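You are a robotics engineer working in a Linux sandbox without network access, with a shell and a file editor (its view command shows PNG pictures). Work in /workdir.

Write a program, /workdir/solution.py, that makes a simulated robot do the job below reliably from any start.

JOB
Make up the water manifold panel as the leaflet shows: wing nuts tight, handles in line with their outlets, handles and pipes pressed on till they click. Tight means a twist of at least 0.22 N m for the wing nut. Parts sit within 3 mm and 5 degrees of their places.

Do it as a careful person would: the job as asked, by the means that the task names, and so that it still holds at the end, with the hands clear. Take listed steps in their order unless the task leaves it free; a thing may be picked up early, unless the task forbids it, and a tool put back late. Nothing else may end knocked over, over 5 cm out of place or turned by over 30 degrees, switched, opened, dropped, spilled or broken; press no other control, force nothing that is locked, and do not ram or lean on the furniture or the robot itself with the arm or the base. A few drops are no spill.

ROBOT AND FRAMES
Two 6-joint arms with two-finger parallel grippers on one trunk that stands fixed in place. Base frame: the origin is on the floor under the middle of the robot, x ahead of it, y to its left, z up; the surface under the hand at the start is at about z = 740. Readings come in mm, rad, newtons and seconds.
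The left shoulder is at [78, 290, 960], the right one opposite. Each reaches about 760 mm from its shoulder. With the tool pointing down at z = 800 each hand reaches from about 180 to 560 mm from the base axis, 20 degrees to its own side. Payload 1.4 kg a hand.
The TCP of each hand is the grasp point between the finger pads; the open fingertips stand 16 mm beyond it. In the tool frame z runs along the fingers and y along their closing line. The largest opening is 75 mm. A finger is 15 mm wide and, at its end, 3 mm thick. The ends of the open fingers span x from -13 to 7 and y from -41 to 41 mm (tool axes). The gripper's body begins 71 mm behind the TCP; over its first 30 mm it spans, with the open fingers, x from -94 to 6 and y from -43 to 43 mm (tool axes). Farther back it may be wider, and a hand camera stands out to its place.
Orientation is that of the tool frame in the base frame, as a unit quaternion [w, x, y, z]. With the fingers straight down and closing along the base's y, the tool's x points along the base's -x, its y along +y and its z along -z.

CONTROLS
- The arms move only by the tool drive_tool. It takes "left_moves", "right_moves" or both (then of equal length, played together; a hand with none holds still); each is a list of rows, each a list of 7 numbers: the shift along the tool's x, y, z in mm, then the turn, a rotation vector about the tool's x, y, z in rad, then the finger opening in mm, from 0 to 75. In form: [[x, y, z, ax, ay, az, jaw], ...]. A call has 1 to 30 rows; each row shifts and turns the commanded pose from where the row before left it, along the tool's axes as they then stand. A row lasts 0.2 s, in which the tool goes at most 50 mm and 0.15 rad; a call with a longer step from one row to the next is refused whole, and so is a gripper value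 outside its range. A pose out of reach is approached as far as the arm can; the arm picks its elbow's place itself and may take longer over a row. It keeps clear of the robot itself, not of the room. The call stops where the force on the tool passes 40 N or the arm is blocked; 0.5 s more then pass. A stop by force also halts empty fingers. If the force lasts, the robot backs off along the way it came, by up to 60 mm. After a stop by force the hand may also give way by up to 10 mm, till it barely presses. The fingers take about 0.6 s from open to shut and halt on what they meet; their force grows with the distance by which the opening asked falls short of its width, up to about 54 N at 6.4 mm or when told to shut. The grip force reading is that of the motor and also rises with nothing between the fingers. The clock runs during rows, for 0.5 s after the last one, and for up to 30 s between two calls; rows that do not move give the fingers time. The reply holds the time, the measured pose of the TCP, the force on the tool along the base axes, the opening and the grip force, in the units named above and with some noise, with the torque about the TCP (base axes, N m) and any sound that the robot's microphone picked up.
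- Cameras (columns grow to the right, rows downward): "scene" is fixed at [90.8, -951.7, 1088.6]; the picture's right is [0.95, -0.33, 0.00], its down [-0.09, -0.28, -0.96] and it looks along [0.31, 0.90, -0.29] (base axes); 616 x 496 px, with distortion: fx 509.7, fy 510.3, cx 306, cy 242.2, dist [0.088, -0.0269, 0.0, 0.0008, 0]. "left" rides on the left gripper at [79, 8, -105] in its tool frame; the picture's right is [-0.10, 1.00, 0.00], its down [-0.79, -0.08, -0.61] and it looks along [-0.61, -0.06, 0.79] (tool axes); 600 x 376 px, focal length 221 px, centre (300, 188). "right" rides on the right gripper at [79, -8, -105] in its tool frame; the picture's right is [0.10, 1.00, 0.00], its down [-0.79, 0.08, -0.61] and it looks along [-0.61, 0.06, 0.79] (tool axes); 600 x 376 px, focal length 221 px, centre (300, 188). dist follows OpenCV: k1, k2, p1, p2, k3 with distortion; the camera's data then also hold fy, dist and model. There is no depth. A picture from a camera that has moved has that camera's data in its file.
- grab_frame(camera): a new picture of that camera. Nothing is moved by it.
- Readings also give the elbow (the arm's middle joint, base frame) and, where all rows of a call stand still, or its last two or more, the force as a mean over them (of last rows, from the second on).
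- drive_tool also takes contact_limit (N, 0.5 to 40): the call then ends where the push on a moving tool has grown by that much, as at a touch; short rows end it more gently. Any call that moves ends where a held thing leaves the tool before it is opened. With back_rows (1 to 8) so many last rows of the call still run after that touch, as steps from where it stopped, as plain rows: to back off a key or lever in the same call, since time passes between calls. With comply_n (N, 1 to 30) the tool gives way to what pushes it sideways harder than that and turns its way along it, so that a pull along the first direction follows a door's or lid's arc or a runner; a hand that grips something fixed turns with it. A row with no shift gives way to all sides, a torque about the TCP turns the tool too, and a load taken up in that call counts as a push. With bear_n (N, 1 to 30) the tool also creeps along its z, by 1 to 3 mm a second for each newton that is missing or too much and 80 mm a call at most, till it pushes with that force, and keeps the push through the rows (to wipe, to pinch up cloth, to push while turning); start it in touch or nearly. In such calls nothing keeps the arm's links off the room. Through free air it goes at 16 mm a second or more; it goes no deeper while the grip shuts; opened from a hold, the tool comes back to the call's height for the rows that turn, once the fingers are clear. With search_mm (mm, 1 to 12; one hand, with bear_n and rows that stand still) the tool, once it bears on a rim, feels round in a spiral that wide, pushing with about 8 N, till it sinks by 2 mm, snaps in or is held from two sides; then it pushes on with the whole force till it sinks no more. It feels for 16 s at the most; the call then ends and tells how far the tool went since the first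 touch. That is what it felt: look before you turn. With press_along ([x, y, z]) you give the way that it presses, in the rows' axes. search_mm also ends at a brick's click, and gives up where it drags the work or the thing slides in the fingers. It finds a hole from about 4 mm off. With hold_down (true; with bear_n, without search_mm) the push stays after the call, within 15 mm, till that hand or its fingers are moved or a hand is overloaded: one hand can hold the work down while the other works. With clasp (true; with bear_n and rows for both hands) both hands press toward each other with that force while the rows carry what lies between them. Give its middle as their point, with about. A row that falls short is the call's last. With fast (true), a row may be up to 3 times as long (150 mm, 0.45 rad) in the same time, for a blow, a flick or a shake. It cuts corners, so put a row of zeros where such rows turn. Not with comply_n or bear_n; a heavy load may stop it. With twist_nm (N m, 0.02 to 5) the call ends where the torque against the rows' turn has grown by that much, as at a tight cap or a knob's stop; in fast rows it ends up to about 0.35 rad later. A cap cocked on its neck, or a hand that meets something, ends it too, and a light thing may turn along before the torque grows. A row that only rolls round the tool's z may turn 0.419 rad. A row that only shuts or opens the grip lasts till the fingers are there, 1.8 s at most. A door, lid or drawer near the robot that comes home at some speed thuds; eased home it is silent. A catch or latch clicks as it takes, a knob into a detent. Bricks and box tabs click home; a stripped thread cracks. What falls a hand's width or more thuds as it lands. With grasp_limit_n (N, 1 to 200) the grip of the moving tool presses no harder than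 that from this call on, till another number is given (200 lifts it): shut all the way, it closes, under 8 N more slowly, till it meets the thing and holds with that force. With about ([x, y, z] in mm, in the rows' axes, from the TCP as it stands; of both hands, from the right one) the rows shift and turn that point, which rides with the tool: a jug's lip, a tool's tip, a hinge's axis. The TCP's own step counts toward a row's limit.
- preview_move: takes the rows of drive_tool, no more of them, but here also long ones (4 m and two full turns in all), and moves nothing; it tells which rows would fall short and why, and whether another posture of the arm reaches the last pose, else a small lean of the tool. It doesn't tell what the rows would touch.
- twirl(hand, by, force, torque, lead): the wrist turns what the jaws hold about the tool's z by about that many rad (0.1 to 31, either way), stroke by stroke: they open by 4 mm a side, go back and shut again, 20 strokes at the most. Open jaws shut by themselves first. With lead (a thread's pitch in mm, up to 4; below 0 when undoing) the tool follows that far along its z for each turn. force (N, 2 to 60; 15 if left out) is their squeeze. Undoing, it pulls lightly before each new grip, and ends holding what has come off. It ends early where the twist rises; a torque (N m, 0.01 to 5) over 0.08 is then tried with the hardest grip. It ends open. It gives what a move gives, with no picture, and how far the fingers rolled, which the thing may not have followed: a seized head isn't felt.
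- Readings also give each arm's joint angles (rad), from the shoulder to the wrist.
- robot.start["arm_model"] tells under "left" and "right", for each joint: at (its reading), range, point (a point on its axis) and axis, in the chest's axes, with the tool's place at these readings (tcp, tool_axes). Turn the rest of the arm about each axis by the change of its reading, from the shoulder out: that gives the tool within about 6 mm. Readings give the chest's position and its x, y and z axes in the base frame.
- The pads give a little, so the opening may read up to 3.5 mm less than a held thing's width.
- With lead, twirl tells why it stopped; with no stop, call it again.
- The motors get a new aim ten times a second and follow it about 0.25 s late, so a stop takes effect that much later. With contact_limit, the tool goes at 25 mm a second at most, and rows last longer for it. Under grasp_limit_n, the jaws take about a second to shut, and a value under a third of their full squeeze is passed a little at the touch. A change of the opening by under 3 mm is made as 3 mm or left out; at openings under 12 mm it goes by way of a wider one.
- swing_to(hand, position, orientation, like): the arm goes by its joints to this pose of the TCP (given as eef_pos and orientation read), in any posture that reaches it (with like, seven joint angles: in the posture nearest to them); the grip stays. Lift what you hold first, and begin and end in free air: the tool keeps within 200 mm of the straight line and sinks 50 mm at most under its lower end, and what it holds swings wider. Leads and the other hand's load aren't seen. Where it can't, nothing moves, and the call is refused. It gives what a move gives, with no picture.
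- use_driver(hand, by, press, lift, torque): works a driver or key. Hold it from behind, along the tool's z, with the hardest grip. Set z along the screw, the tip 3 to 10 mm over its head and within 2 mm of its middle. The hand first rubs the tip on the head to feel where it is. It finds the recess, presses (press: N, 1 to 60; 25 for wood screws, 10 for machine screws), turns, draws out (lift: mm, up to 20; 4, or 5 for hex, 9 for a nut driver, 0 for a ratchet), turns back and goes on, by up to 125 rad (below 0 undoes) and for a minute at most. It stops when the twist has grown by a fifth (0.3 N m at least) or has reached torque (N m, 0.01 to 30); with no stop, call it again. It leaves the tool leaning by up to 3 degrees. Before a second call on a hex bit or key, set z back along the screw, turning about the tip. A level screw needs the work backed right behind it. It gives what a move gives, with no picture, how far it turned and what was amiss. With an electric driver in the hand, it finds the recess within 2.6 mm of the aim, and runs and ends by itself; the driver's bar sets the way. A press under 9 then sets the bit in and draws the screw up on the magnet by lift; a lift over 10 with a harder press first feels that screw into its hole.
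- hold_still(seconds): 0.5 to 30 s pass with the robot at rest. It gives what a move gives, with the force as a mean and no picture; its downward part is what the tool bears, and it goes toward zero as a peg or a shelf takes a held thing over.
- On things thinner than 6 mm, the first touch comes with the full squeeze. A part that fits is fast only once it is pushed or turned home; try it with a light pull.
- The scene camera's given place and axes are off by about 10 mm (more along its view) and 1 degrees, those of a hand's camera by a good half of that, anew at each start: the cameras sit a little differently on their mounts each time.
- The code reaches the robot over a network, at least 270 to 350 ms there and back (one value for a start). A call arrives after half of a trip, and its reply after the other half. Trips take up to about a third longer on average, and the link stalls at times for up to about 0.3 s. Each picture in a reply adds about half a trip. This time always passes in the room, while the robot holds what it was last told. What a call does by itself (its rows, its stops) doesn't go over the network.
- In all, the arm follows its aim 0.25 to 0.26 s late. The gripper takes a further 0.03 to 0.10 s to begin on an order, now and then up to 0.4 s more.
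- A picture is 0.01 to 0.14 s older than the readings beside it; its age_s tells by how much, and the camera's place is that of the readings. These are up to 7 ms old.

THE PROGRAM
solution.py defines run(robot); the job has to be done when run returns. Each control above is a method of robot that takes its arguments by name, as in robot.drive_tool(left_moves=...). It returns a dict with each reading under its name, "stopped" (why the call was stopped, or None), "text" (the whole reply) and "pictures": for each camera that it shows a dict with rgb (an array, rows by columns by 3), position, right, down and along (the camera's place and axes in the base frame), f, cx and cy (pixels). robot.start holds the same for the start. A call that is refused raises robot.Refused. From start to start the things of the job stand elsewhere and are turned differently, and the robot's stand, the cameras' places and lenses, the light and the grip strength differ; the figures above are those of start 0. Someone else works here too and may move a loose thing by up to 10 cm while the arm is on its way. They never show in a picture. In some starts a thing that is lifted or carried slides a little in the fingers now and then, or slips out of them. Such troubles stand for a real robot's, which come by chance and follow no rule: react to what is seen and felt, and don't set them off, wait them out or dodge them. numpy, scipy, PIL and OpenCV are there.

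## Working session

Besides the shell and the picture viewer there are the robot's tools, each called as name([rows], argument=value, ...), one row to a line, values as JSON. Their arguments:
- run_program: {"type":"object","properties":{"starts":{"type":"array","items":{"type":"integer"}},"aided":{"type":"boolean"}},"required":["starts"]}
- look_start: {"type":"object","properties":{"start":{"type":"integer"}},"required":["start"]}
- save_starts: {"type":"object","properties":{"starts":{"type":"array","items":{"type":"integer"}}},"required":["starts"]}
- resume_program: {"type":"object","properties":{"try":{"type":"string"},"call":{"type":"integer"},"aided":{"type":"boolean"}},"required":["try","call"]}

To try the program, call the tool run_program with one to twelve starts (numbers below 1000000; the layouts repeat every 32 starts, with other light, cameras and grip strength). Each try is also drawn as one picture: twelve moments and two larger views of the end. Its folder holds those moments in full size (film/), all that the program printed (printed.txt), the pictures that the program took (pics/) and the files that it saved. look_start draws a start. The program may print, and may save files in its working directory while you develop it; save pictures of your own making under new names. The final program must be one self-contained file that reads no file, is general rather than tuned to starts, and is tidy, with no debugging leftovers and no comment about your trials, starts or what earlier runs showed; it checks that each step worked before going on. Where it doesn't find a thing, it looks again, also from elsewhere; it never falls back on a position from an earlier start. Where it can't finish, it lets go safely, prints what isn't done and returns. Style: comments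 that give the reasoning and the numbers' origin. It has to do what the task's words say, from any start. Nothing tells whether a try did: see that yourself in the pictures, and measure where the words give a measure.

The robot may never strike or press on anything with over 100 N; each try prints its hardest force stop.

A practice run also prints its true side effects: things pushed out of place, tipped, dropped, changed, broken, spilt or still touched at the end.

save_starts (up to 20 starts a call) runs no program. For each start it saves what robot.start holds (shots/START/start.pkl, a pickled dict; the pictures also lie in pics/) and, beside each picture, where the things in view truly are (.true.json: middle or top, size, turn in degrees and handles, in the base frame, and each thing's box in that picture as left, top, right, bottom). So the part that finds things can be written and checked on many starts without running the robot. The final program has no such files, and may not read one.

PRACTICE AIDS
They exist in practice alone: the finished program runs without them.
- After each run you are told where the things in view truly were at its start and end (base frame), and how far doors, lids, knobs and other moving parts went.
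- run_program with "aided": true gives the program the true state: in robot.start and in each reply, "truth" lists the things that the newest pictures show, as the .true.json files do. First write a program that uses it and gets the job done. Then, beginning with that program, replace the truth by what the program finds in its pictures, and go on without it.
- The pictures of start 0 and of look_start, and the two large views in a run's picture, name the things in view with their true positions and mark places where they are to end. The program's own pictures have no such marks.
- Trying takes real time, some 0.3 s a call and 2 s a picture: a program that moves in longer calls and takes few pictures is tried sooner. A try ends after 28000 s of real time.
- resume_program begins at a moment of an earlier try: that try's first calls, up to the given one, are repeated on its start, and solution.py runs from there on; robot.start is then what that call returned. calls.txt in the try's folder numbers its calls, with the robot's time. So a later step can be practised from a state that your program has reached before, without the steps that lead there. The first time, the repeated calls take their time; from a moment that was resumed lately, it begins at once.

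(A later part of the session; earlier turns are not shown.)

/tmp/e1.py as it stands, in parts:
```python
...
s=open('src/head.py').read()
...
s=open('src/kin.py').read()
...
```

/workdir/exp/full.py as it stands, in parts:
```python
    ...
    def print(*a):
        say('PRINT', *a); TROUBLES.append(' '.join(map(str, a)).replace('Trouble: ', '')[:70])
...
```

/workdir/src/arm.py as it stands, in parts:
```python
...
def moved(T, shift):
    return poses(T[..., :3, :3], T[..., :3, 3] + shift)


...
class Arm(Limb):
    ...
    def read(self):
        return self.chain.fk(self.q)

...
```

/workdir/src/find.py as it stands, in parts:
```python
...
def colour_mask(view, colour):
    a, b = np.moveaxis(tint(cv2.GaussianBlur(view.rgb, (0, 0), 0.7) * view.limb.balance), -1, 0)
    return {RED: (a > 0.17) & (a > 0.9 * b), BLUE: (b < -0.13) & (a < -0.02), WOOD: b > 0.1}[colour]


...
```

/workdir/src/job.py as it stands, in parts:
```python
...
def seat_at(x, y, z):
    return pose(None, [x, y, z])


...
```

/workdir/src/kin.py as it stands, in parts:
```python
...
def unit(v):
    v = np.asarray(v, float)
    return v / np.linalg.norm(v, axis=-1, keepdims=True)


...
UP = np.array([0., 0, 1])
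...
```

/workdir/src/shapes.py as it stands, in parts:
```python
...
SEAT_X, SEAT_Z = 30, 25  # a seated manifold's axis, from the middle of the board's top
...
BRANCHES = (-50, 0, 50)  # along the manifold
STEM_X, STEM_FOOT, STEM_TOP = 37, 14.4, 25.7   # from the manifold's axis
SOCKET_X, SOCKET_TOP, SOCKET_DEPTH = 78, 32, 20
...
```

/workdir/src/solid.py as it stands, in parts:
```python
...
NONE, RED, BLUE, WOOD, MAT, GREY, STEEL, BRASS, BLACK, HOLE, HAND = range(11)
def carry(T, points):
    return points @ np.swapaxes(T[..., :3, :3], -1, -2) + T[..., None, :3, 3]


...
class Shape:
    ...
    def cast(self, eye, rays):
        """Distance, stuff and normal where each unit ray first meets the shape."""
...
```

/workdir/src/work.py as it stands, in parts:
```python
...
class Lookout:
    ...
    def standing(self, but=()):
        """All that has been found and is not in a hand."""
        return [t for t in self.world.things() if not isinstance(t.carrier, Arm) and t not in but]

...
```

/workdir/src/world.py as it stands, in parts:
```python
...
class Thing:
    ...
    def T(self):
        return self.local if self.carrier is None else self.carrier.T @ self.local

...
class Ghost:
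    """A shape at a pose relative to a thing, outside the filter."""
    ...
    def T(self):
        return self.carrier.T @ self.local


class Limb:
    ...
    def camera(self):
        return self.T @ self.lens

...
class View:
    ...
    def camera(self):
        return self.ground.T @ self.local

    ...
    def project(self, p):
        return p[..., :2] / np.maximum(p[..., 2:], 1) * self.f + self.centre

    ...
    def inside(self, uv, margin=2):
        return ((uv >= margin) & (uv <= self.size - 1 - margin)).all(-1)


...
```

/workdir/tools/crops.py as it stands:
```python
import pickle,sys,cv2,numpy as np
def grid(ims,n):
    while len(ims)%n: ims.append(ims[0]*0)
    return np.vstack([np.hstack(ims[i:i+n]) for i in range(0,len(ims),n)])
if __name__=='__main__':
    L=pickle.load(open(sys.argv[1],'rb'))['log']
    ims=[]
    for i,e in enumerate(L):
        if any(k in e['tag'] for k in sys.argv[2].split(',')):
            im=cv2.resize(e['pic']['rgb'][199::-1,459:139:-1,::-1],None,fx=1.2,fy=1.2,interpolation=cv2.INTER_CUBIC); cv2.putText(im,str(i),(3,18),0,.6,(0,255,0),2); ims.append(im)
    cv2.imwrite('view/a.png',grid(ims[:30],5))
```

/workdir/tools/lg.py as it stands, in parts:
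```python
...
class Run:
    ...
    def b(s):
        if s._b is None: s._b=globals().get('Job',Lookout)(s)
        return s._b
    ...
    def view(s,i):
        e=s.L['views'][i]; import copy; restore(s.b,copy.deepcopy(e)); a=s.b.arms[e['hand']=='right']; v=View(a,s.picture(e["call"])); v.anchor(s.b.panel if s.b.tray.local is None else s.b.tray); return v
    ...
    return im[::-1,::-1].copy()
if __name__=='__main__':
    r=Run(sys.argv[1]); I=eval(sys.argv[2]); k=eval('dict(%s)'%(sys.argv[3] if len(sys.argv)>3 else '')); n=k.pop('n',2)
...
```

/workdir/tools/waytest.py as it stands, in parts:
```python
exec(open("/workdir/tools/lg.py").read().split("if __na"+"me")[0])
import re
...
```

```bash
cd /workdir; sed -n 444,700p runs/036_start87/trace.txt | cut -c1-190
```

```text
[1087 2879s] MARK 08
[1087 2879s] STEP fit_handle red handle
[1087 2881s] ROUTE red handle [ 422. -260.  763.] tilt 1 cost 5.8 right w 16.0 d 10 lean [40. 40.] goal 0 [610. -91. 811.] 1s
[1091 2888s]  look 159 r pan 0.78 blupip 0.44 redhan 0.85 redhan 0.40 true-est [ 0.6  0.1 -0. ] yaw 36 tilt 0
[1092 2890s]  settle r [-3.5 -1.1 -1.2 -0.2  0.4  0.1] lead [ 3.  5. -8. -5. -1.  6.]
[1094 2892s]  look 160 r pan 0.74 redhan 0.86 true-est [-1.4 -2.1  0.5] yaw 36 tilt 0
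[1095 2899s]  settle r [-5.1 -3.9 -1.4 -0.5  1.2 -0.8] lead [  6.  10.  -6. -23. -14.  -1.]
[1096 2907s]  settle r [-4.3 -3.6 -1.2 -0.6  1.1 -1. ] lead [  3.   9.  -4. -23. -18.  -4.]
[1097 2915s]  settle r [-2.7 -2.4 -1.1 -0.8  0.7 -0.7] lead [ -2.   7.  -5. -11. -21.  -3.]
[1098 2923s]  settle r [-0.4 -1.4 -0.4 -0.3 -0.2 -0.3] lead [ 1.  2. -6.  7. -7.  0.]
[1099 2924s]  grip [-0.4 -1.4 -0.4 -0.3 -0.2 -0.3] 14.6
[1102 2931s]  look 161 r pan 0.77 redhan 0.43 redhan 0.75 true-est [-1.6 -2.6  0.5] yaw 36 tilt 0
[1106 2940s]  look 162 r pan 0.60 redhan 0.32 redhan 0.84 [ 2.5  2.5 39.2] t0.5 y0.7 true-est [-4.9  0.3  1.8] yaw 2 tilt 5
[1107 2943s]  settle r [-2.5 -0.7 -3.7 -0.2  0.6 -0. ] lead [-1. -2. -5. -4. -0. -2.]
[1109 2946s]  look 163 r pan 0.64 redhan 0.34 winnut 0.33 redhan 0.60 [-3.8  0.9 17.5] t0.9 y0.2 true-est [-4.8  0.9  2.6] yaw 2 tilt 7
[1110 2949s]  settle r [-1.9 -1.1 -3.2 -0.3  0.5 -0.1] lead [-0. -2. -4. -3. -1. -0.]
[1111 2951s]  settle r [-0.8 -0.1 -0.7 -0.2  0.1  0.1] lead [-1. -0. -1. -2. -2.  2.]
[1113 2954s]  look 164 r pan 0.69 redhan 0.29 redhan 0.65 [-0.3 -0.9 15.4] t0.2 y-0.1 true-est [-4.2  0.6  1.6] yaw 2 tilt 7
[1114 2959s]  down [ 0.8  0.3 10.7] t0.4 y0.1 push 0 F [-9.5, -4.7, 0.3] 
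[1115 2965s]  down [2.2 0.2 9.9] t0.9 y0.1 push 0 F [7.2, 2.8, 3.1] 
[1116 2972s]  down [ 2.9 -0.3 10. ] t0.6 y-0.2 push 3 F [5.2, 2.7, 5.6] 
[1117 2979s]  down [ 3.1 -0.  10.1] t0.8 y-0.1 push 6 F [4.7, 3.2, 7.6] 
[1119 2987s]  down [ 0.4  0.3 16.6] t0.3 y0.1 push 0 F [-6.2, -1.9, -1.4] 
[1121 2989s]  look 165 r pan 0.72 redhan 0.32 winnut 0.44 redhan 0.58 [ 0.1  0.9 17.9] t2.1 y-0.0 true-est [-3.9  0.8  2.1] yaw 2 tilt 7
[1122 2994s]  settle r [-1.4 -1.3 -2.6 -0.1  0.5 -0. ] lead [ 2. -3. -0. -6.  3. -0.]
[1123 2997s]  settle r [-1.4 -0.1 -1.3 -0.   0.3  0.1] lead [-0.  1. -4. -2.  2.  0.]
[1124 2999s]  settle r [ 0.5  1.1 -0.7 -0.1 -0.1  0.2] lead [-1. -3.  4.  1.  0.  3.]
[1125 3002s]  settle r [ 1.3  0.2  0.6  0.  -0.1  0. ] lead [ 1. -3.  9. -4.  0.  1.]
[1126 3007s]  down [ 1.7  0.4 10.4] t0.6 y0.0 push 0 F [-1.9, 0.0, 1.2] 
[1127 3015s]  down [4.8 0.2 8.8] t1.3 y-0.2 push 0 F [6.6, 3.2, -0.1] 
[1128 3023s]  down [4.5 1.2 9.3] t1.4 y-0.1 push 3 F [-1.4, -0.7, 1.5] 
[1129 3031s]  down [5.  1.7 5.9] t1.3 y-0.3 push 6 F [1.2, 0.0, -0.5] 
[1132 3037s]  look 166 r pan 0.60 redhan 0.41 winnut 0.40 redhan 0.36 [4.8 0.5 5. ] t1.1 y-0.4 true-est [-4.2  0.4  1. ] yaw 2 tilt 3
[1133 3042s]  press [1.2 0.1 2.3] t0.8 y-0.1 push 0 F [-0.03, -0.24, 3.01] 
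[1134 3050s]  press [2.3 0.4 0.3] t0.6 y-0.2 push 7 F [0.03, -0.24, 4.77] 
[1135 3057s]  press [ 2.   0.6 -0.3] t0.5 y-0.3 push 7 F [-1.07, -0.88, 6.35] 
[1136 3065s]  press [ 1.9 -0.  -1.1] t0.5 y-0.1 push 14 F [-5.55, -2.26, 14.12] 
[1137 3074s]  press [ 1.7 -1.1 -2.5] t0.4 y-0.3 push 21 F [-4.74, -1.79, 22.14] 
[1138 3081s]  press [ 1.1 -1.2 -3.4] t0.4 y-0.4 push 21 F [-5.65, -2.22, 23.3] 
[1139 3089s]  press [ 1.1 -1.7 -3.7] t0.5 y-0.5 push 21 F [-5.4, -1.76, 23.34] 
[1140 3097s]  press [ 0.7 -2.5 -8.2] t0.7 y-0.4 push 28 F [-3.19, -0.89, 25.55] 
[1145 3113s]  look 167 r pan 0.63 redhan 0.66 true-est [ 0.6 -0.3  0.3] yaw -1 tilt 0
[1145 3113s] PRINT Trouble: the red handle has not clicked
[1145 3113s] STEP fit_handle red handle
[1147 3117s] ROUTE red handle [ 406. -372.  763.] tilt 1 cost 6.1 right w 16.0 d 10 lean [39. 40.] goal 0 [610. -41. 812.] 1s
[1151 3122s]  look 168 r pan 0.81 redpip 0.23 redhan 0.82 true-est [ 2.1 -0.7  0.2] yaw 53 tilt 0
[1152 3124s]  settle r [-2.1  0.4 -1.4 -0.2  0.3  0. ] lead [-1.  1. -7.  3. -5.  0.]
[1154 3127s]  look 169 r pan 0.80 redpip 0.42 redpip 0.45 redhan 0.28 redhan 0.92 bluhan 0.44 bluhan 0.44 true-est [ 0.9 -3.2  0.4] yaw 53 tilt 0
[1155 3131s]  settle r [-0.7 -0.7 -0.4 -0.5  0.3 -0. ] lead [ -2.   2.  -0.  -2. -11.  -1.]
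[1156 3132s]  grip [-0.7 -0.7 -0.4 -0.5  0.3 -0. ] 14.9
[1159 3138s]  look 170 r pan 0.76 redpip 0.41 bluhan 0.43 bluhan 0.41 redhan 0.72 true-est [ 0.9 -2.6 -0.3] yaw 53 tilt 1
[1163 3146s]  look 171 r pan 0.68 redhan 0.32 redhan 0.39 clabar 0.42 redhan 0.68 [ 1.5  3.2 38. ] t0.7 y0.8 true-est [-3.  -0.4  1. ] yaw -1 tilt 5
[1164 3149s]  settle r [ 2.1  0.7  3.8  0.3 -0.4  0. ] lead [ 1. -0. 13. -4.  2.  0.]
[1166 3151s]  look 172 r pan 0.72 redhan 0.38 redhan 0.34 redhan 0.65 [ 1.6  2.1 25.9] t0.5 y0.2 true-est [-3.1 -0.3  1.2] yaw -1 tilt 4
[1167 3153s]  settle r [ 2.5  1.3  2.6  0.2 -0.5  0. ] lead [ 0. -4. 15. -2. -0.  0.]
[1168 3156s]  settle r [ 0.8  0.3  1.1  0.  -0.1 -0.2] lead [-0. -2.  9. -5. -2. -3.]
[1169 3158s]  settle r [-0.8 -1.5 -1.  -0.2  0.3 -0.1] lead [ 1.  0. -2. -4. -1. -0.]
[1170 3160s]  settle r [-0.6 -0.3 -0.4  0.  -0.1 -0. ] lead [ -0.   6. -13.   9.  -1.  -1.]
[1172 3162s]  look 173 r pan 0.68 redhan 0.39 redhan 0.38 redhan 0.63 [-0.7 -0.5 15.3] t0.1 y0.0 true-est [-2.8  0.2  0.7] yaw -1 tilt 5
[1173 3167s]  down [ 1.6 -0.9 10.8] t0.7 y-0.2 push 0 F [-11.1, -5.5, -0.4] 
[1174 3172s]  down [2.7 0.9 8.6] t0.7 y0.0 push 0 F [5.3, 3.5, -0.2] 
[1175 3178s]  down [3.  1.1 4.4] t0.9 y-0.1 push 3 F [10.2, 5.5, -0.4] 
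[1178 3186s]  look 174 r pan 0.83 colman 0.36 redhan 0.33 redhan 0.39 redhan 0.50 [3.4 0.1 4.2] t0.7 y-0.3 true-est [-2.8  0.7  0.8] yaw -2 tilt 4
[1179 3192s]  press [ 1.6 -0.1  0.8] t0.5 y-0.2 push 0 F [-6.23, -3.05, 1.22] 
[1180 3198s]  press [ 1.9  0.6 -0. ] t0.6 y-0.1 push 7 F [-7.81, -4.78, 5.03] 
[1181 3205s]     10 {} [609.3, -47.8, 824.0] F [-6.46, -3.23, 12.65] M [0.05, -0.4, 0.0] o 14.9  ['heard: snap']
[1181 3205s]  press [ 2.6 -0.8 -1.2] t0.6 y-0.3 push 14 F [-6.46, -3.23, 12.65] snap
[1186 3217s]  look 175 r pan 0.74 redhan 0.29 redhan 0.44 redhan 0.59 true-est [ 0.4  0.7 -1. ] yaw -2 tilt 0
[1186 3217s] MARK 09
[1186 3217s] STEP fit_handle blue handle
[1186 3221s] ROUTE blue handle [550. 214. 762.] tilt 3 cost 8.9 left w 40.0 d 7 lean [3. 0.] goal None [439. 107. 754.] 4s
[1193 3232s]  look 176 l pan 0.93 bluhan 0.81 true?
[1194 3234s]  settle l [-0.1  0.2  1.5 -0.1 -0.  -0. ] lead [ 1.  4. -1. -2.  1.  1.]
[1196 3236s]  look 177 l bluhan 0.92 true?
[1197 3238s]  settle l [ 1.3 -0.1  2.  -0.1 -0.1 -0.1] lead [ 1.  0.  8. -5.  1.  1.]
[1198 3241s]  settle l [ 2.1 -0.6  3.  -0.1 -0.5 -0.1] lead [-0.  5.  3.  0. -0.  2.]
[1199 3244s]  settle l [-0.4 -0.6 -0.6  0.1  0.  -0.1] lead [-2. -1. -1.  1. -1. -0.]
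[1200 3247s]  grip [-0.4 -0.6 -0.6  0.1  0.  -0.1] 39.4
[1203 3251s]  look 178 l pan 0.89 bluhan 0.80 true?
[1207 3258s]  look 179 l pan 0.77 bluhan 0.86 true?
[1208 3261s]  down [ 0.2 -0.2  0.6 -0.1 -0.3  0. ] push 0 F [-3.6, 2.8, 0.9] 
[1212 3266s]  look 180 l pan 0.72 bluhan 0.86 true?
[1212 3267s] ROUTE blue handle [439. 106. 763.] tilt 0 cost 3.6 right w 16.0 d 10 lean [30. 30.] goal 0 [ 477. -142.  811.] 1s
[1218 3276s]  look 181 r pan 0.73 bluhan 0.95 true?
[1219 3278s]  settle r [-1.5 -1.  -0.2 -0.1  0.1  0.1] lead [-1.  5. -8.  1.  0.  0.]
[1221 3280s]  look 182 r pan 0.68 redhan 0.44 bluhan 0.85 true?
[1222 3283s]  settle r [-1.6 -1.8 -1.3 -0.4  0.3 -0. ] lead [-0.  1. -4. -6. -1. -0.]
[1223 3285s]  settle r [ 0.2  2.   0.9  0.4 -0.4 -0.1] lead [-3.  2. -4. 11. -2. -4.]
[1224 3287s]  settle r [-0.9 -0.  -0.3 -0.1 -0.2 -0.1] lead [-3.  2. -4.  2. -5. -2.]
[1225 3288s]  grip [-0.9 -0.  -0.3 -0.1 -0.2 -0.1] 14.9
[1228 3292s]  look 183 r pan 0.70 redhan 0.41 bluhan 0.77 true?
[1232 3299s]  look 184 r pan 0.80 bluhan 0.82 [-3.   2.6 32.9] t0.2 y1.0 true?
[1233 3303s]  settle r [-3.1 -1.5 -2.1 -0.3  0.5  0.1] lead [-0.  1. -8. -4. -1.  2.]
[1235 3306s]  look 185 r pan 0.80 bluhan 0.71 [-3.2 -2.6 20.2] t0.5 y-0.2 true?
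[1236 3309s]  settle r [-0.8 -1.5 -0.6 -0.2  0.4 -0.1] lead [ 2. -1.  2. -9. -0. -0.]
[1237 3311s]  settle r [ 0.8 -0.1  0.3  0.   0.   0. ] lead [ 1. -2.  5. -3.  1.  1.]
[1239 3314s]  look 186 r pan 0.76 bluhan 0.72 [ 1.2  0.  17.2] t0.1 y0.1 true?
[1240 3319s]  down [ 0.5  0.1 10. ] t0.2 y0.1 push 0 F [2.6, 0.0, -0.2] 
[1241 3324s]  down [0.6 0.2 5.9] t0.2 y0.1 push 0 F [-0.6, 0.5, -1.2] 
[1243 3326s]  look 187 r pan 0.78 bluhan 0.79 [0.5 0.1 6.1] t0.2 y0.1 true?
[1244 3333s]  press [-0.  -0.1  1.2] t0.3 y-0.0 push 0 F [-1.9, -0.64, 2.21] 
[1245 3340s]  press [ 0.5 -0.3  0.4] t0.3 y-0.0 push 0 F [-1.81, -0.52, 5.97] 
[1246 3346s]  press [ 1.2 -0.7  0.5] t0.4 y-0.1 push 7 F [-5.03, -1.38, 9.37] 
[1247 3352s]     9 {} [475.4, -145.0, 826.5] F [-1.3, -0.02, 16.75] M [0.02, -0.2, 0.01] o 14.9  ['heard: snap']
[1247 3352s]  press [ 0.9  0.1 -0.5] t0.4 y0.1 push 14 F [-1.3, -0.02, 16.75] snap
[1252 3366s]  look 188 r pan 0.82 redhan 0.11 bluhan 0.64 true?
[1252 3366s] MARK 10
[1252 3366s] STEP fit_handle blue handle
[1252 3369s] ROUTE blue handle [348. 230. 748.] tilt 87 cost 15.0 left w 18.4 d 10 lean [3. 3.] goal None [443. 114. 762.] 3s
[1258 3380s]  look 189 l pan 0.76 bluhan 0.74 true-est [-2.3 -2.2  0.4] yaw 89 tilt 87
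[1259 3382s]  settle l [-0.7 -0.4  0.6  0.   0.1 -0.3] lead [-2.  2. -1. -3. -0.  2.]
[1261 3383s]  look 190 l pan 0.69 bluhan 0.66 true-est [-2.2 -2.3  0.4] yaw 89 tilt 87
[1262 3386s]  settle l [-1.5  0.4  0.4  0.1  0.1 -0. ] lead [-1.  3. -3. -2. -0. -0.]
[1263 3387s]  settle l [ 0.   0.4 -0.4  0.   0.1  0. ] lead [ 1. -2.  1. -0.  0.  1.]
[1264 3389s]  grip [ 0.   0.4 -0.4  0.   0.1  0. ] 17.4
[1267 3395s]  look 191 l pan 0.72 bluhan 0.76 true-est [-1.4 -1.1  1. ] yaw 85 tilt 87
[1271 3405s]  look 192 l pan 0.83 bluhan 0.76 true-est [-1.  -0.8  1.6] yaw -7 tilt 87
[1272 3409s]  down [ 1.6 -0.5  1.  -0.1 -0.2 -0.2] push 0 F [-6.8, 3.8, 1.2] 
[1276 3415s]  look 193 l pan 0.75 bluhan 0.67 true-est [-1.  -1.9  0.2] yaw 64 tilt 89
[1276 3419s] ROUTE blue handle [439. 105. 762.] tilt 86 cost 11.7 right w 40.0 d 12 lean [25. 42.] goal None [ 447. -315.  758.] 4s
[1282 3430s]  look 194 r pan 0.52 colman 0.25 bluhan 0.78 true-est [-1.  -1.9  0. ] yaw 64 tilt 89
[1283 3432s]  settle r [-1.3 -1.8 -0.2 -0.2  0.1 -0.1] lead [  0.   6. -11.   1.  -2.  -0.]
[1285 3433s]  look 195 r pan 0.62 colman 0.29 bluhan 0.84 clabar 0.24 true-est [-0.9 -1.8 -0. ] yaw 64 tilt 89
[1286 3435s]  settle r [-0.  -0.5  1.  -0.1 -0.1  0. ] lead [-0.  3. -1. -3. -2.  1.]
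[1287 3437s]  grip [-0.  -0.5  1.  -0.1 -0.1  0. ] 39.4
[1290 3441s]  look 196 r pan 0.72 bluhan 0.96 true-est [-0.9 -1.4 -0.7] yaw 63 tilt 89
[1295 3453s]  look 197 r pan 0.81 bluhan 0.89 true-est [ 1.6 -0.   0.3] yaw -1 tilt 20
[1296 3459s]  down [-1.7  1.4  4.3  0.7  0.2  0.2] push 0 F [1.6, -1.5, 4.4] snap
[1301 3473s]  look 198 r pan 0.87 bluhan 0.66 true-est [1.6 0.1 0.5] yaw 1 tilt 0
[1301 3474s] ROUTE blue handle [ 446. -315.  762.] tilt 0 cost 1.4 right w 16.0 d 10 lean [10. 10.] goal 0 [476. -91. 811.] 1s
[1305 3480s]  look 199 r pan 0.78 redpip 0.38 bluhan 0.90 true-est [ 1.7 -0.5  0.5] yaw 1 tilt 0
[1306 3482s]  settle r [-1.8 -0.7 -0.8 -0.4  0.5  0.3] lead [-1. -2.  1. -7. -6.  5.]
[1308 3484s]  look 200 r pan 0.68 bluhan 0.88 true-est [ 1.7 -0.5  0.7] yaw 1 tilt 0
[1309 3486s]  settle r [-1.3 -0.3 -0.1 -0.1  0.2  0. ] lead [ 0.  2. -3. -1. -1.  1.]
[1310 3487s]  settle r [-2.1 -0.2 -0.5  0.   0.4  0.2] lead [ 1. -0. -2. -5.  1.  3.]
[1311 3488s]  settle r [-1.4 -0.1 -1.2 -0.1  0.3 -0.1] lead [-0. -2. -2. -1. -2. -1.]
[1312 3489s]  settle r [ 0.2 -0.7 -0.  -0.1 -0.1  0. ] lead [ 1.  0. -0.  1. -1.  2.]
[1313 3490s]  grip [ 0.2 -0.7 -0.  -0.1 -0.1  0. ] 14.9
[1316 3494s]  look 201 r pan 0.79 redpip 0.38 redhan 0.43 bluhan 0.93 true-est [ 1.3 -0.3  1.1] yaw 1 tilt 0
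[1320 3501s]  look 202 r pan 0.76 redhan 0.39 bluhan 0.90 [ 1.1  2.2 39. ] t0.8 y0.3 true-est [-0.9 -1.3  1. ] yaw 1 tilt 3
[1321 3505s]  settle r [ 0.4 -0.3  0.9 -0.  -0.1 -0.1] lead [ 1.  1.  2. -1. -1. -1.]
[1323 3507s]  look 203 r pan 0.78 redhan 0.33 bluhan 0.88 [ 0.9  1.1 24.3] t0.4 y0.1 true-est [-0.7 -0.3  0.7] yaw 0 tilt 2
[1324 3510s]  settle r [-1.8 -0.3 -1.8 -0.2  0.3  0.1] lead [-2. -1. -6.  0. -1. -0.]
[1325 3512s]  settle r [-1.3 -0.9 -1.4 -0.2  0.3 -0.1] lead [ 0. -1. -4. -1. -1. -1.]
[1326 3514s]  settle r [-0.3  0.4 -0.3 -0.2 -0.2  0.2] lead [-3.  1. -3.  3. -5.  1.]
[1328 3517s]  look 204 r pan 0.78 bluhan 0.83 [ 0.4 -0.5 15.8] t0.4 y-0.1 true-est [-0.2 -0.8  0.2] yaw 0 tilt 3
[1329 3521s]  down [1.9 0.4 9.8] t0.5 y-0.1 push 0 F [-8.9, -4.1, 0.2] 
[1330 3525s]  down [ 1.4 -0.3  6.1] t0.5 y-0.2 push 0 F [4.8, 2.2, 0.6] 
[1332 3530s]  look 205 r pan 0.77 redhan 0.39 bluhan 0.76 [1.2 0.1 5.9] t0.5 y-0.1 true-est [-0.  -0.3  1.1] yaw 0 tilt 2
[1333 3539s]  press [ 1.3 -0.1  0.7] t0.4 y-0.1 push 0 F [-3.9, -1.69, 1.64] 
[1334 3546s]  press [ 1.1 -0.2  0.2] t0.4 y-0.1 push 0 F [-1.22, -0.3, 4.34] 
[1335 3553s]  press [ 1.5 -0.4  0.1] t0.4 y-0.1 push 7 F [-6.51, -2.85, 8.11] 
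[1336 3559s]  press [ 1.4 -0.1 -0.3] t0.5 y-0.1 push 14 F [-1.82, -0.76, 15.69] 
[1337 3565s]     9 {} [480.3, -95.9, 827.3] F [-1.6, -0.14, 21.78] M [-0.16, -0.27, -0.03] o 14.9  ['heard: snap']
[1337 3565s]  press [ 1.1 -0.1 -1.1] t0.4 y-0.1 push 21 F [-1.6, -0.14, 21.78] snap
[1342 3576s]  look 206 r pan 0.80 redhan 0.41 bluhan 0.72 true-est [ 0.8  0.6 -0.4] yaw 0 tilt 0
[1342 3576s] MARK 11
[1342 3577s] STEP fit_handle blue handle
[1346 3581s]  look 207 r pan 0.85 redhan 0.33 
[1350 3587s]  look 208 r pan 0.75 bluhan 0.44 
[1350 3590s]  search red handle [610. -90. 822.] -> [609. -90. 828.] tilt 144 0.15
[1350 3593s]  search red handle [608. -89. 830.] -> [611. -91. 823.] tilt 82 0.21
[1350 3594s]  search red handle [ 696. -103.  761.] -> [ 694. -118.  765.] tilt 41 0.13
[1350 3594s]  search red handle [695. -35. 761.] -> [704. -28. 762.] tilt 56 0.08
[1350 3595s]  search red handle [597.  75. 761.] -> [597.  66. 767.] tilt 111 0.01
[1350 3595s]  search red handle [557.  74. 761.] -> [548.  52. 781.] tilt 87 0.00
[1354 3603s]  look 209 r pan 0.73 
[1354 3607s]  search red handle [608. -89. 830.] -> [610. -89. 824.] tilt 79 0.24
[1354 3607s]  search red handle [ 649. -117.  785.] -> [ 647. -125.  791.] tilt 66 0.00
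[1354 3608s]  search red handle [ 649. -145.  837.] -> [ 652. -158.  842.] tilt 127 0.06
[1354 3609s]  search red handle [ 696. -104.  761.] -> [ 663. -125.  768.] tilt 105 0.00
[1354 3609s]  search red handle [695. -36. 761.] -> [662. -62. 766.] tilt 47 0.00
[1358 3616s]  look 210 r pan 0.69 
[1362 3621s]  look 211 r pan 0.74 redhan 0.40 
[1362 3623s]  search red handle [610. -89. 824.] -> [611. -97. 832.] tilt 0 0.20
[1366 3630s]  look 212 r pan 0.88 
[1366 3634s]  search red handle [612. -85. 819.] -> [611. -97. 831.] tilt 0 0.27
[1366 3635s]  search red handle [ 653. -116.  785.] -> [ 649. -114.  782.] tilt 25 0.08
[1366 3635s]  search red handle [651. -52. 785.] -> [633. -51. 810.] tilt 0 0.00
[1366 3636s]  search red handle [654.  20. 779.] -> [651.  10. 772.] tilt 87 0.02
[1366 3636s]  search red handle [537.  77. 761.] -> [517.  53. 762.] tilt 180 0.00
[1370 3644s]  look 213 r pan 0.71 
[1370 3648s]  search red handle [616. -69. 779.] -> [610. -90. 821.] tilt 180 0.32
[1370 3649s]  search red handle [ 653. -116.  785.] -> [ 649. -117.  792.] tilt 131 0.06
[1370 3649s]  search red handle [651. -52. 785.] -> [638. -66. 798.] tilt 91 0.09
[1370 3650s]  search red handle [687. -44. 761.] -> [666. -58. 763.] tilt 87 0.00
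[1370 3650s]  search red handle [ 690. -168.  761.] -> [ 703. -175.  770.] tilt 55 0.17
[1374 3658s]  look 214 r pan 0.88 
[1374 3662s]  search red handle [620. -69. 779.] -> [621. -71. 802.] tilt 116 0.26
[1374 3663s]  search red handle [ 693. -127.  761.] -> [ 681. -123.  773.] tilt 61 0.03
[1374 3664s]  search red handle [ 645. -140.  837.] -> [ 639. -153.  791.] tilt 37 0.00
[1374 3664s]  search red handle [691. -47. 761.] -> [662. -66. 778.] tilt 89 0.02
[1374 3665s]  search red handle [593.  39. 779.] -> [579.  22. 789.] tilt 71 0.00
[1378 3673s]  look 215 r pan 0.76 hotman 0.41 redhan 0.15 
[1382 3678s]  look 216 r pan 0.67 redhan 0.28 
[1382 3681s]  search red handle [621. -71. 802.] -> [640. -65. 806.] tilt 148 0.14
[1386 3688s]  look 217 r pan 0.83 
[1386 3694s]  search red handle [608. -85. 819.] -> [611. -91. 822.] tilt 94 0.30
[1386 3695s]  search red handle [ 653. -116.  785.] -> [ 652. -117.  796.] tilt 62 0.04
[1386 3696s]  search red handle [577.  50. 761.] -> [574.  55. 778.] tilt 87 0.02
[1386 3696s]  search red handle [667. -16. 779.] -> [659. -22. 793.] tilt 88 0.08
[1386 3697s]  search red handle [668. -84. 779.] -> [653. -78. 793.] tilt 119 0.00
[1391 3707s]  look 218 r pan 0.74 
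[1391 3711s]  search red handle [663. -16. 785.] -> [647. -24. 796.] tilt 130 0.00
[1391 3712s]  search red handle [577.  54. 761.] -> [572.  62. 771.] tilt 71 0.02
[1391 3712s]  search red handle [668. -84. 779.] -> [659. -85. 798.] tilt 90 0.00
[1391 3713s]  search red handle [608. -89. 830.] -> [603. -92. 825.] tilt 57 0.15
[1391 3714s]  search red handle [ 665. -148.  785.] -> [ 656. -143.  851.] tilt 115 0.20
[1395 3721s]  look 219 r pan 0.81 redhan 0.45 
[1395 3725s]  search red handle [581.  54. 761.] -> [574.  56. 775.] tilt 87 0.01
[1395 3726s]  search red handle [ 653. -116.  785.] -> [ 647. -118.  800.] tilt 142 0.12
[1395 3727s]  search red handle [600. -86. 813.] -> [613. -82. 829.] tilt 110 0.19
[1395 3728s]  search red handle [632. -69. 779.] -> [643. -66. 786.] tilt 15 0.10
[1395 3729s]  search red handle [ 613. -125.  779.] -> [ 620. -128.  835.] tilt 143 0.08
[1401 3739s]  look 220 l pan 0.85 redhan 0.35 
[1401 3745s]  search red handle [ 653. -116.  785.] -> [ 653. -118.  801.] tilt 114 0.07
[1401 3746s]  search red handle [ 617. -121.  779.] -> [ 630. -122.  796.] tilt 62 0.08
[1401 3747s]  search red handle [632. -69. 779.] -> [644. -62. 786.] tilt 0 0.09
[1401 3747s]  search red handle [600. -86. 813.] -> [602. -89. 829.] tilt 71 0.13
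[1401 3748s]  search red handle [712. -67. 747.] -> [681. -78. 762.] tilt 87 0.00
[1407 3758s]  look 221 r pan 0.57 
[1407 3761s]  search red handle [ 617. -121.  779.] -> [ 618. -128.  838.] tilt 134 0.08
[1407 3762s]  search red handle [632. -69. 779.] -> [638. -66. 793.] tilt 108 0.09
[1407 3763s]  search red handle [712. -67. 747.] -> [708. -63. 767.] tilt 118 0.10
[1407 3763s]  search red handle [ 713. -143.  747.] -> [ 696. -157.  766.] tilt 42 0.20
[1407 3764s]  search red handle [ 555. -215.  779.] -> [ 540. -192.  854.] tilt 133 0.00
[1413 3772s]  look 222 l pan 0.88 
[1413 3775s]  search red handle [632. -69. 779.] -> [641. -65. 791.] tilt 20 0.09
[1413 3776s]  search red handle [695. -44. 761.] -> [694. -57. 776.] tilt 96 0.12
[1413 3776s]  search red handle [ 641. -141.  837.] -> [ 631. -121.  826.] tilt 139 0.11
[1419 3785s]  look 223 r pan 0.73 
[1419 3788s]  search red handle [612. -89. 830.] -> [626. -94. 825.] tilt 165 0.13
[1419 3788s]  search red handle [664. -60. 785.] -> [667. -55. 788.] tilt 81 0.11
[1419 3788s]  search red handle [652. -89. 837.] -> [657. -89. 838.] tilt 87 0.23
[1419 3789s]  search red handle [575. -10. 822.] -> [557. -20. 820.] tilt 78 0.11
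[1423 3794s]  look 224 r pan 0.84 redhan 0.15 
[1427 3798s]  look 225 r pan 0.65 redpip 0.16 redhan 0.18 
[1427 3801s]  search red handle [657. -89. 838.] -> [653. -91. 826.] tilt 74 0.00
[1431 3806s]  look 226 r pan 0.67 redhan 0.44 
[1431 3809s]  search red handle [676. -56. 761.] -> [663. -40. 785.] tilt 94 0.00
[1431 3810s]  search red handle [612. -93. 830.] -> [611. -91. 822.] tilt 105 0.37
[1431 3810s]  search red handle [ 681. -132.  761.] -> [ 680. -120.  775.] tilt 50 0.02
[1431 3811s]  search red handle [703. -12. 761.] -> [687.  -1. 763.] tilt 33 0.14
[1431 3813s]  search red handle [644. -89. 837.] -> [632. -80. 815.] tilt 29 0.21
[1435 3819s]  look 227 r pan 0.94 redpip 0.42 
[1435 3823s]  search red handle [675. -56. 761.] -> [653. -45. 786.] tilt 87 0.00
[1435 3824s]  search red handle [608. -94. 830.] -> [610. -90. 825.] tilt 7 0.21
[1435 3825s]  search red handle [ 681. -132.  761.] -> [ 679. -120.  775.] tilt 46 0.03
[1435 3825s]  search red handle [703. -12. 761.] -> [693. -11. 759.] tilt 146 0.10
[1435 3826s]  search red handle [644. -89. 837.] -> [635. -78. 807.] tilt 161 0.09
[1441 3835s]  look 228 l pan 0.86 
[1441 3837s]  search red handle [ 617. -121.  779.] -> [ 615. -118.  787.] tilt 125 0.19
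[1441 3837s]  search red handle [675. -56. 761.] -> [676. -49. 785.] tilt 103 0.03
[1441 3838s]  search red handle [ 677. -128.  761.] -> [ 677. -113.  784.] tilt 93 0.02
[1441 3838s]  search red handle [ 683. -204.  761.] -> [ 680. -201.  782.] tilt 117 0.03
[1441 3838s]  search red handle [ 591. -242.  761.] -> [ 594. -249.  761.] tilt 87 0.01
[1447 3846s]  look 229 r pan 0.83 bluhan 0.43 
```

```bash
cd /workdir; cat > tools/perch.py <<'EOF'
exec(open("/workdir/tools/lg.py").read().split("if __na"+"me")[0])
def tinge(view, part, others):
    C, shape = view.camera, part.shape
    points = carry(part.T, shape.middle + 0.8 * (shape.edges[:, 0] - shape.middle))
    uv, rays = view.project(carry(inv(C), points)), unit(points - C[:3, 3])
    behind, stuff = cast(others + view.fingers, C[:3, 3], rays)[:2]
    depth, own = cast([part], C[:3, 3], rays)[:2]
    tell = view.inside(uv) & (depth < behind) & (own == part.colour) & (stuff != part.colour)
    u, v = np.rint(uv[tell]).astype(int).T
    return colour_mask(view, part.colour)[v, u], len(points)
if __name__=='__main__':
    out={k:[] for k in ('hp','hn','pp','pn')}
    for name in sys.argv[1:]:
        r=Run(name); b=r.b; N=len(r.L['views'])
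        for i in range(60,N,4):
            v=r.view(i)
            if any(m[0].seat is None for m in b.manifolds.values()): continue
            for colour in (RED,BLUE):
                m=b.manifolds[colour][0]; x0,y0=(inv(b.panel.T)@m.T)[:2,3]
                for key,parts,x,z in (('h',b.handles[colour],STEM_X,STEM_FOOT),('p',b.pipes[colour],SOCKET_X,SOCKET_TOP-SOCKET_DEPTH)):
                    for y in BRANCHES:
                        seat=seat_at(x0+b.SIDE[colour]*x,y0+y,SEAT_Z+z); T=b.panel.T@seat
                        if np.linalg.norm(T[:3,3]-v.camera[:3,3])>230: continue
                        near=[p for p in b.parts if p.local is not None and np.linalg.norm((p.T[:3,3]-T[:3,3])[:2])<25 and p.kind is parts[0].kind]
                        if near and near[0].seat is not None:
                            p=near[0]; s,n=tinge(v,p,b.standing([p])); k=key+'p'; e=(r.L['views'][i]['report'].get(b.world.members.index(p),(0,0)))
                        elif not near and not any(a.held for a in b.arms):
                            p=Ghost(parts[0].shape,moved(seat,2*UP),b.panel); p.colour=colour; s,n=tinge(v,p,b.standing()); k=key+'n'; e=(0,0)
                        else: continue
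                        if len(s)>=10: out[k].append((s.mean(),len(s),colour==RED,e[0],i,int(name[-2:].strip('t'))))
    print(n)
    for k,a in out.items():
        a=np.array(a)
        for red in (1,0):
            q=a[a[:,2]==red]; print(k,'red' if red else 'blue',len(q),'share',np.percentile(q[:,0],[0,2,10,50,90,98,100]),'n',np.percentile(q[:,1],[0,10,50,100]),'edges',np.percentile(q[:,3],[2,10,50]))
        o=np.argsort(a[:,0]); print(a[o[:5] if k[1]=='p' else o[-5:]])
EOF
OMP_NUM_THREADS=1 timeout 550 python3 tools/perch.py 036_start87 036_start47 036_start48 036_start56 036_start57 036_start64 2>&1 | tail -40
```

```text
600
hp red 82 share [0.6  0.64 0.7  1.   1.   1.   1.  ] n [ 26.  120.2 468.  704. ] edges [0.32 0.44 0.63]
hp blue 79 share [0.65 0.7  0.82 0.96 1.   1.   1.  ] n [ 32.  153.6 403.  691. ] edges [0.38 0.52 0.68]
[[  0.6  508.     1.     0.51 168.    64.  ]
 [  0.64 556.     1.     0.52 144.    57.  ]
 [  0.65 607.     1.     0.39 152.    57.  ]
 [  0.65 395.     0.     0.71 248.    87.  ]
 [  0.67 532.     1.     0.83 144.    47.  ]]
hn red 88 share [0.   0.   0.   0.05 0.13 1.   1.  ] n [ 24.  106.8 559.5 704. ] edges [0. 0. 0.]
hn blue 108 share [0.   0.   0.   0.   0.02 0.05 0.07] n [ 43.  255.  481.5 704. ] edges [0. 0. 0.]
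[[  0.17  24.     1.     0.   120.    47.  ]
 [  0.22 236.     1.     0.    68.    64.  ]
 [  1.   426.     1.     0.   300.    87.  ]
 [  1.   382.     1.     0.   224.    87.  ]
 [  1.   436.     1.     0.   216.    87.  ]]
pp red 16 share [1. 1. 1. 1. 1. 1. 1.] n [469.  499.  528.5 543. ] edges [0.62 0.64 0.78]
pp blue 17 share [0.7  0.72 0.77 1.   1.   1.   1.  ] n [ 10.  230.4 368.  507. ] edges [0.58 0.68 0.76]
[[  0.7  294.     0.     0.9  244.    56.  ]
 [  0.76 210.     0.     0.73 244.    56.  ]
 [  0.77 430.     0.     0.8  248.    64.  ]
 [  0.81 294.     0.     0.86 256.    64.  ]
 [  0.95 507.     0.     0.91 224.    57.  ]]
pn red 61 share [0.03 0.04 0.05 0.11 0.25 0.27 0.32] n [ 33. 165. 515. 557.] edges [0. 0. 0.]
pn blue 107 share [0.   0.   0.   0.   0.01 0.08 0.19] n [ 15.  140.4 371.  557. ] edges [0. 0. 0.]
[[  0.26 159.     1.     0.   160.    64.  ]
 [  0.26 557.     1.     0.   380.    87.  ]
 [  0.27  67.     1.     0.   148.    47.  ]
 [  0.27 340.     1.     0.   316.    87.  ]
 [  0.32 165.     1.     0.    96.    48.  ]]
```

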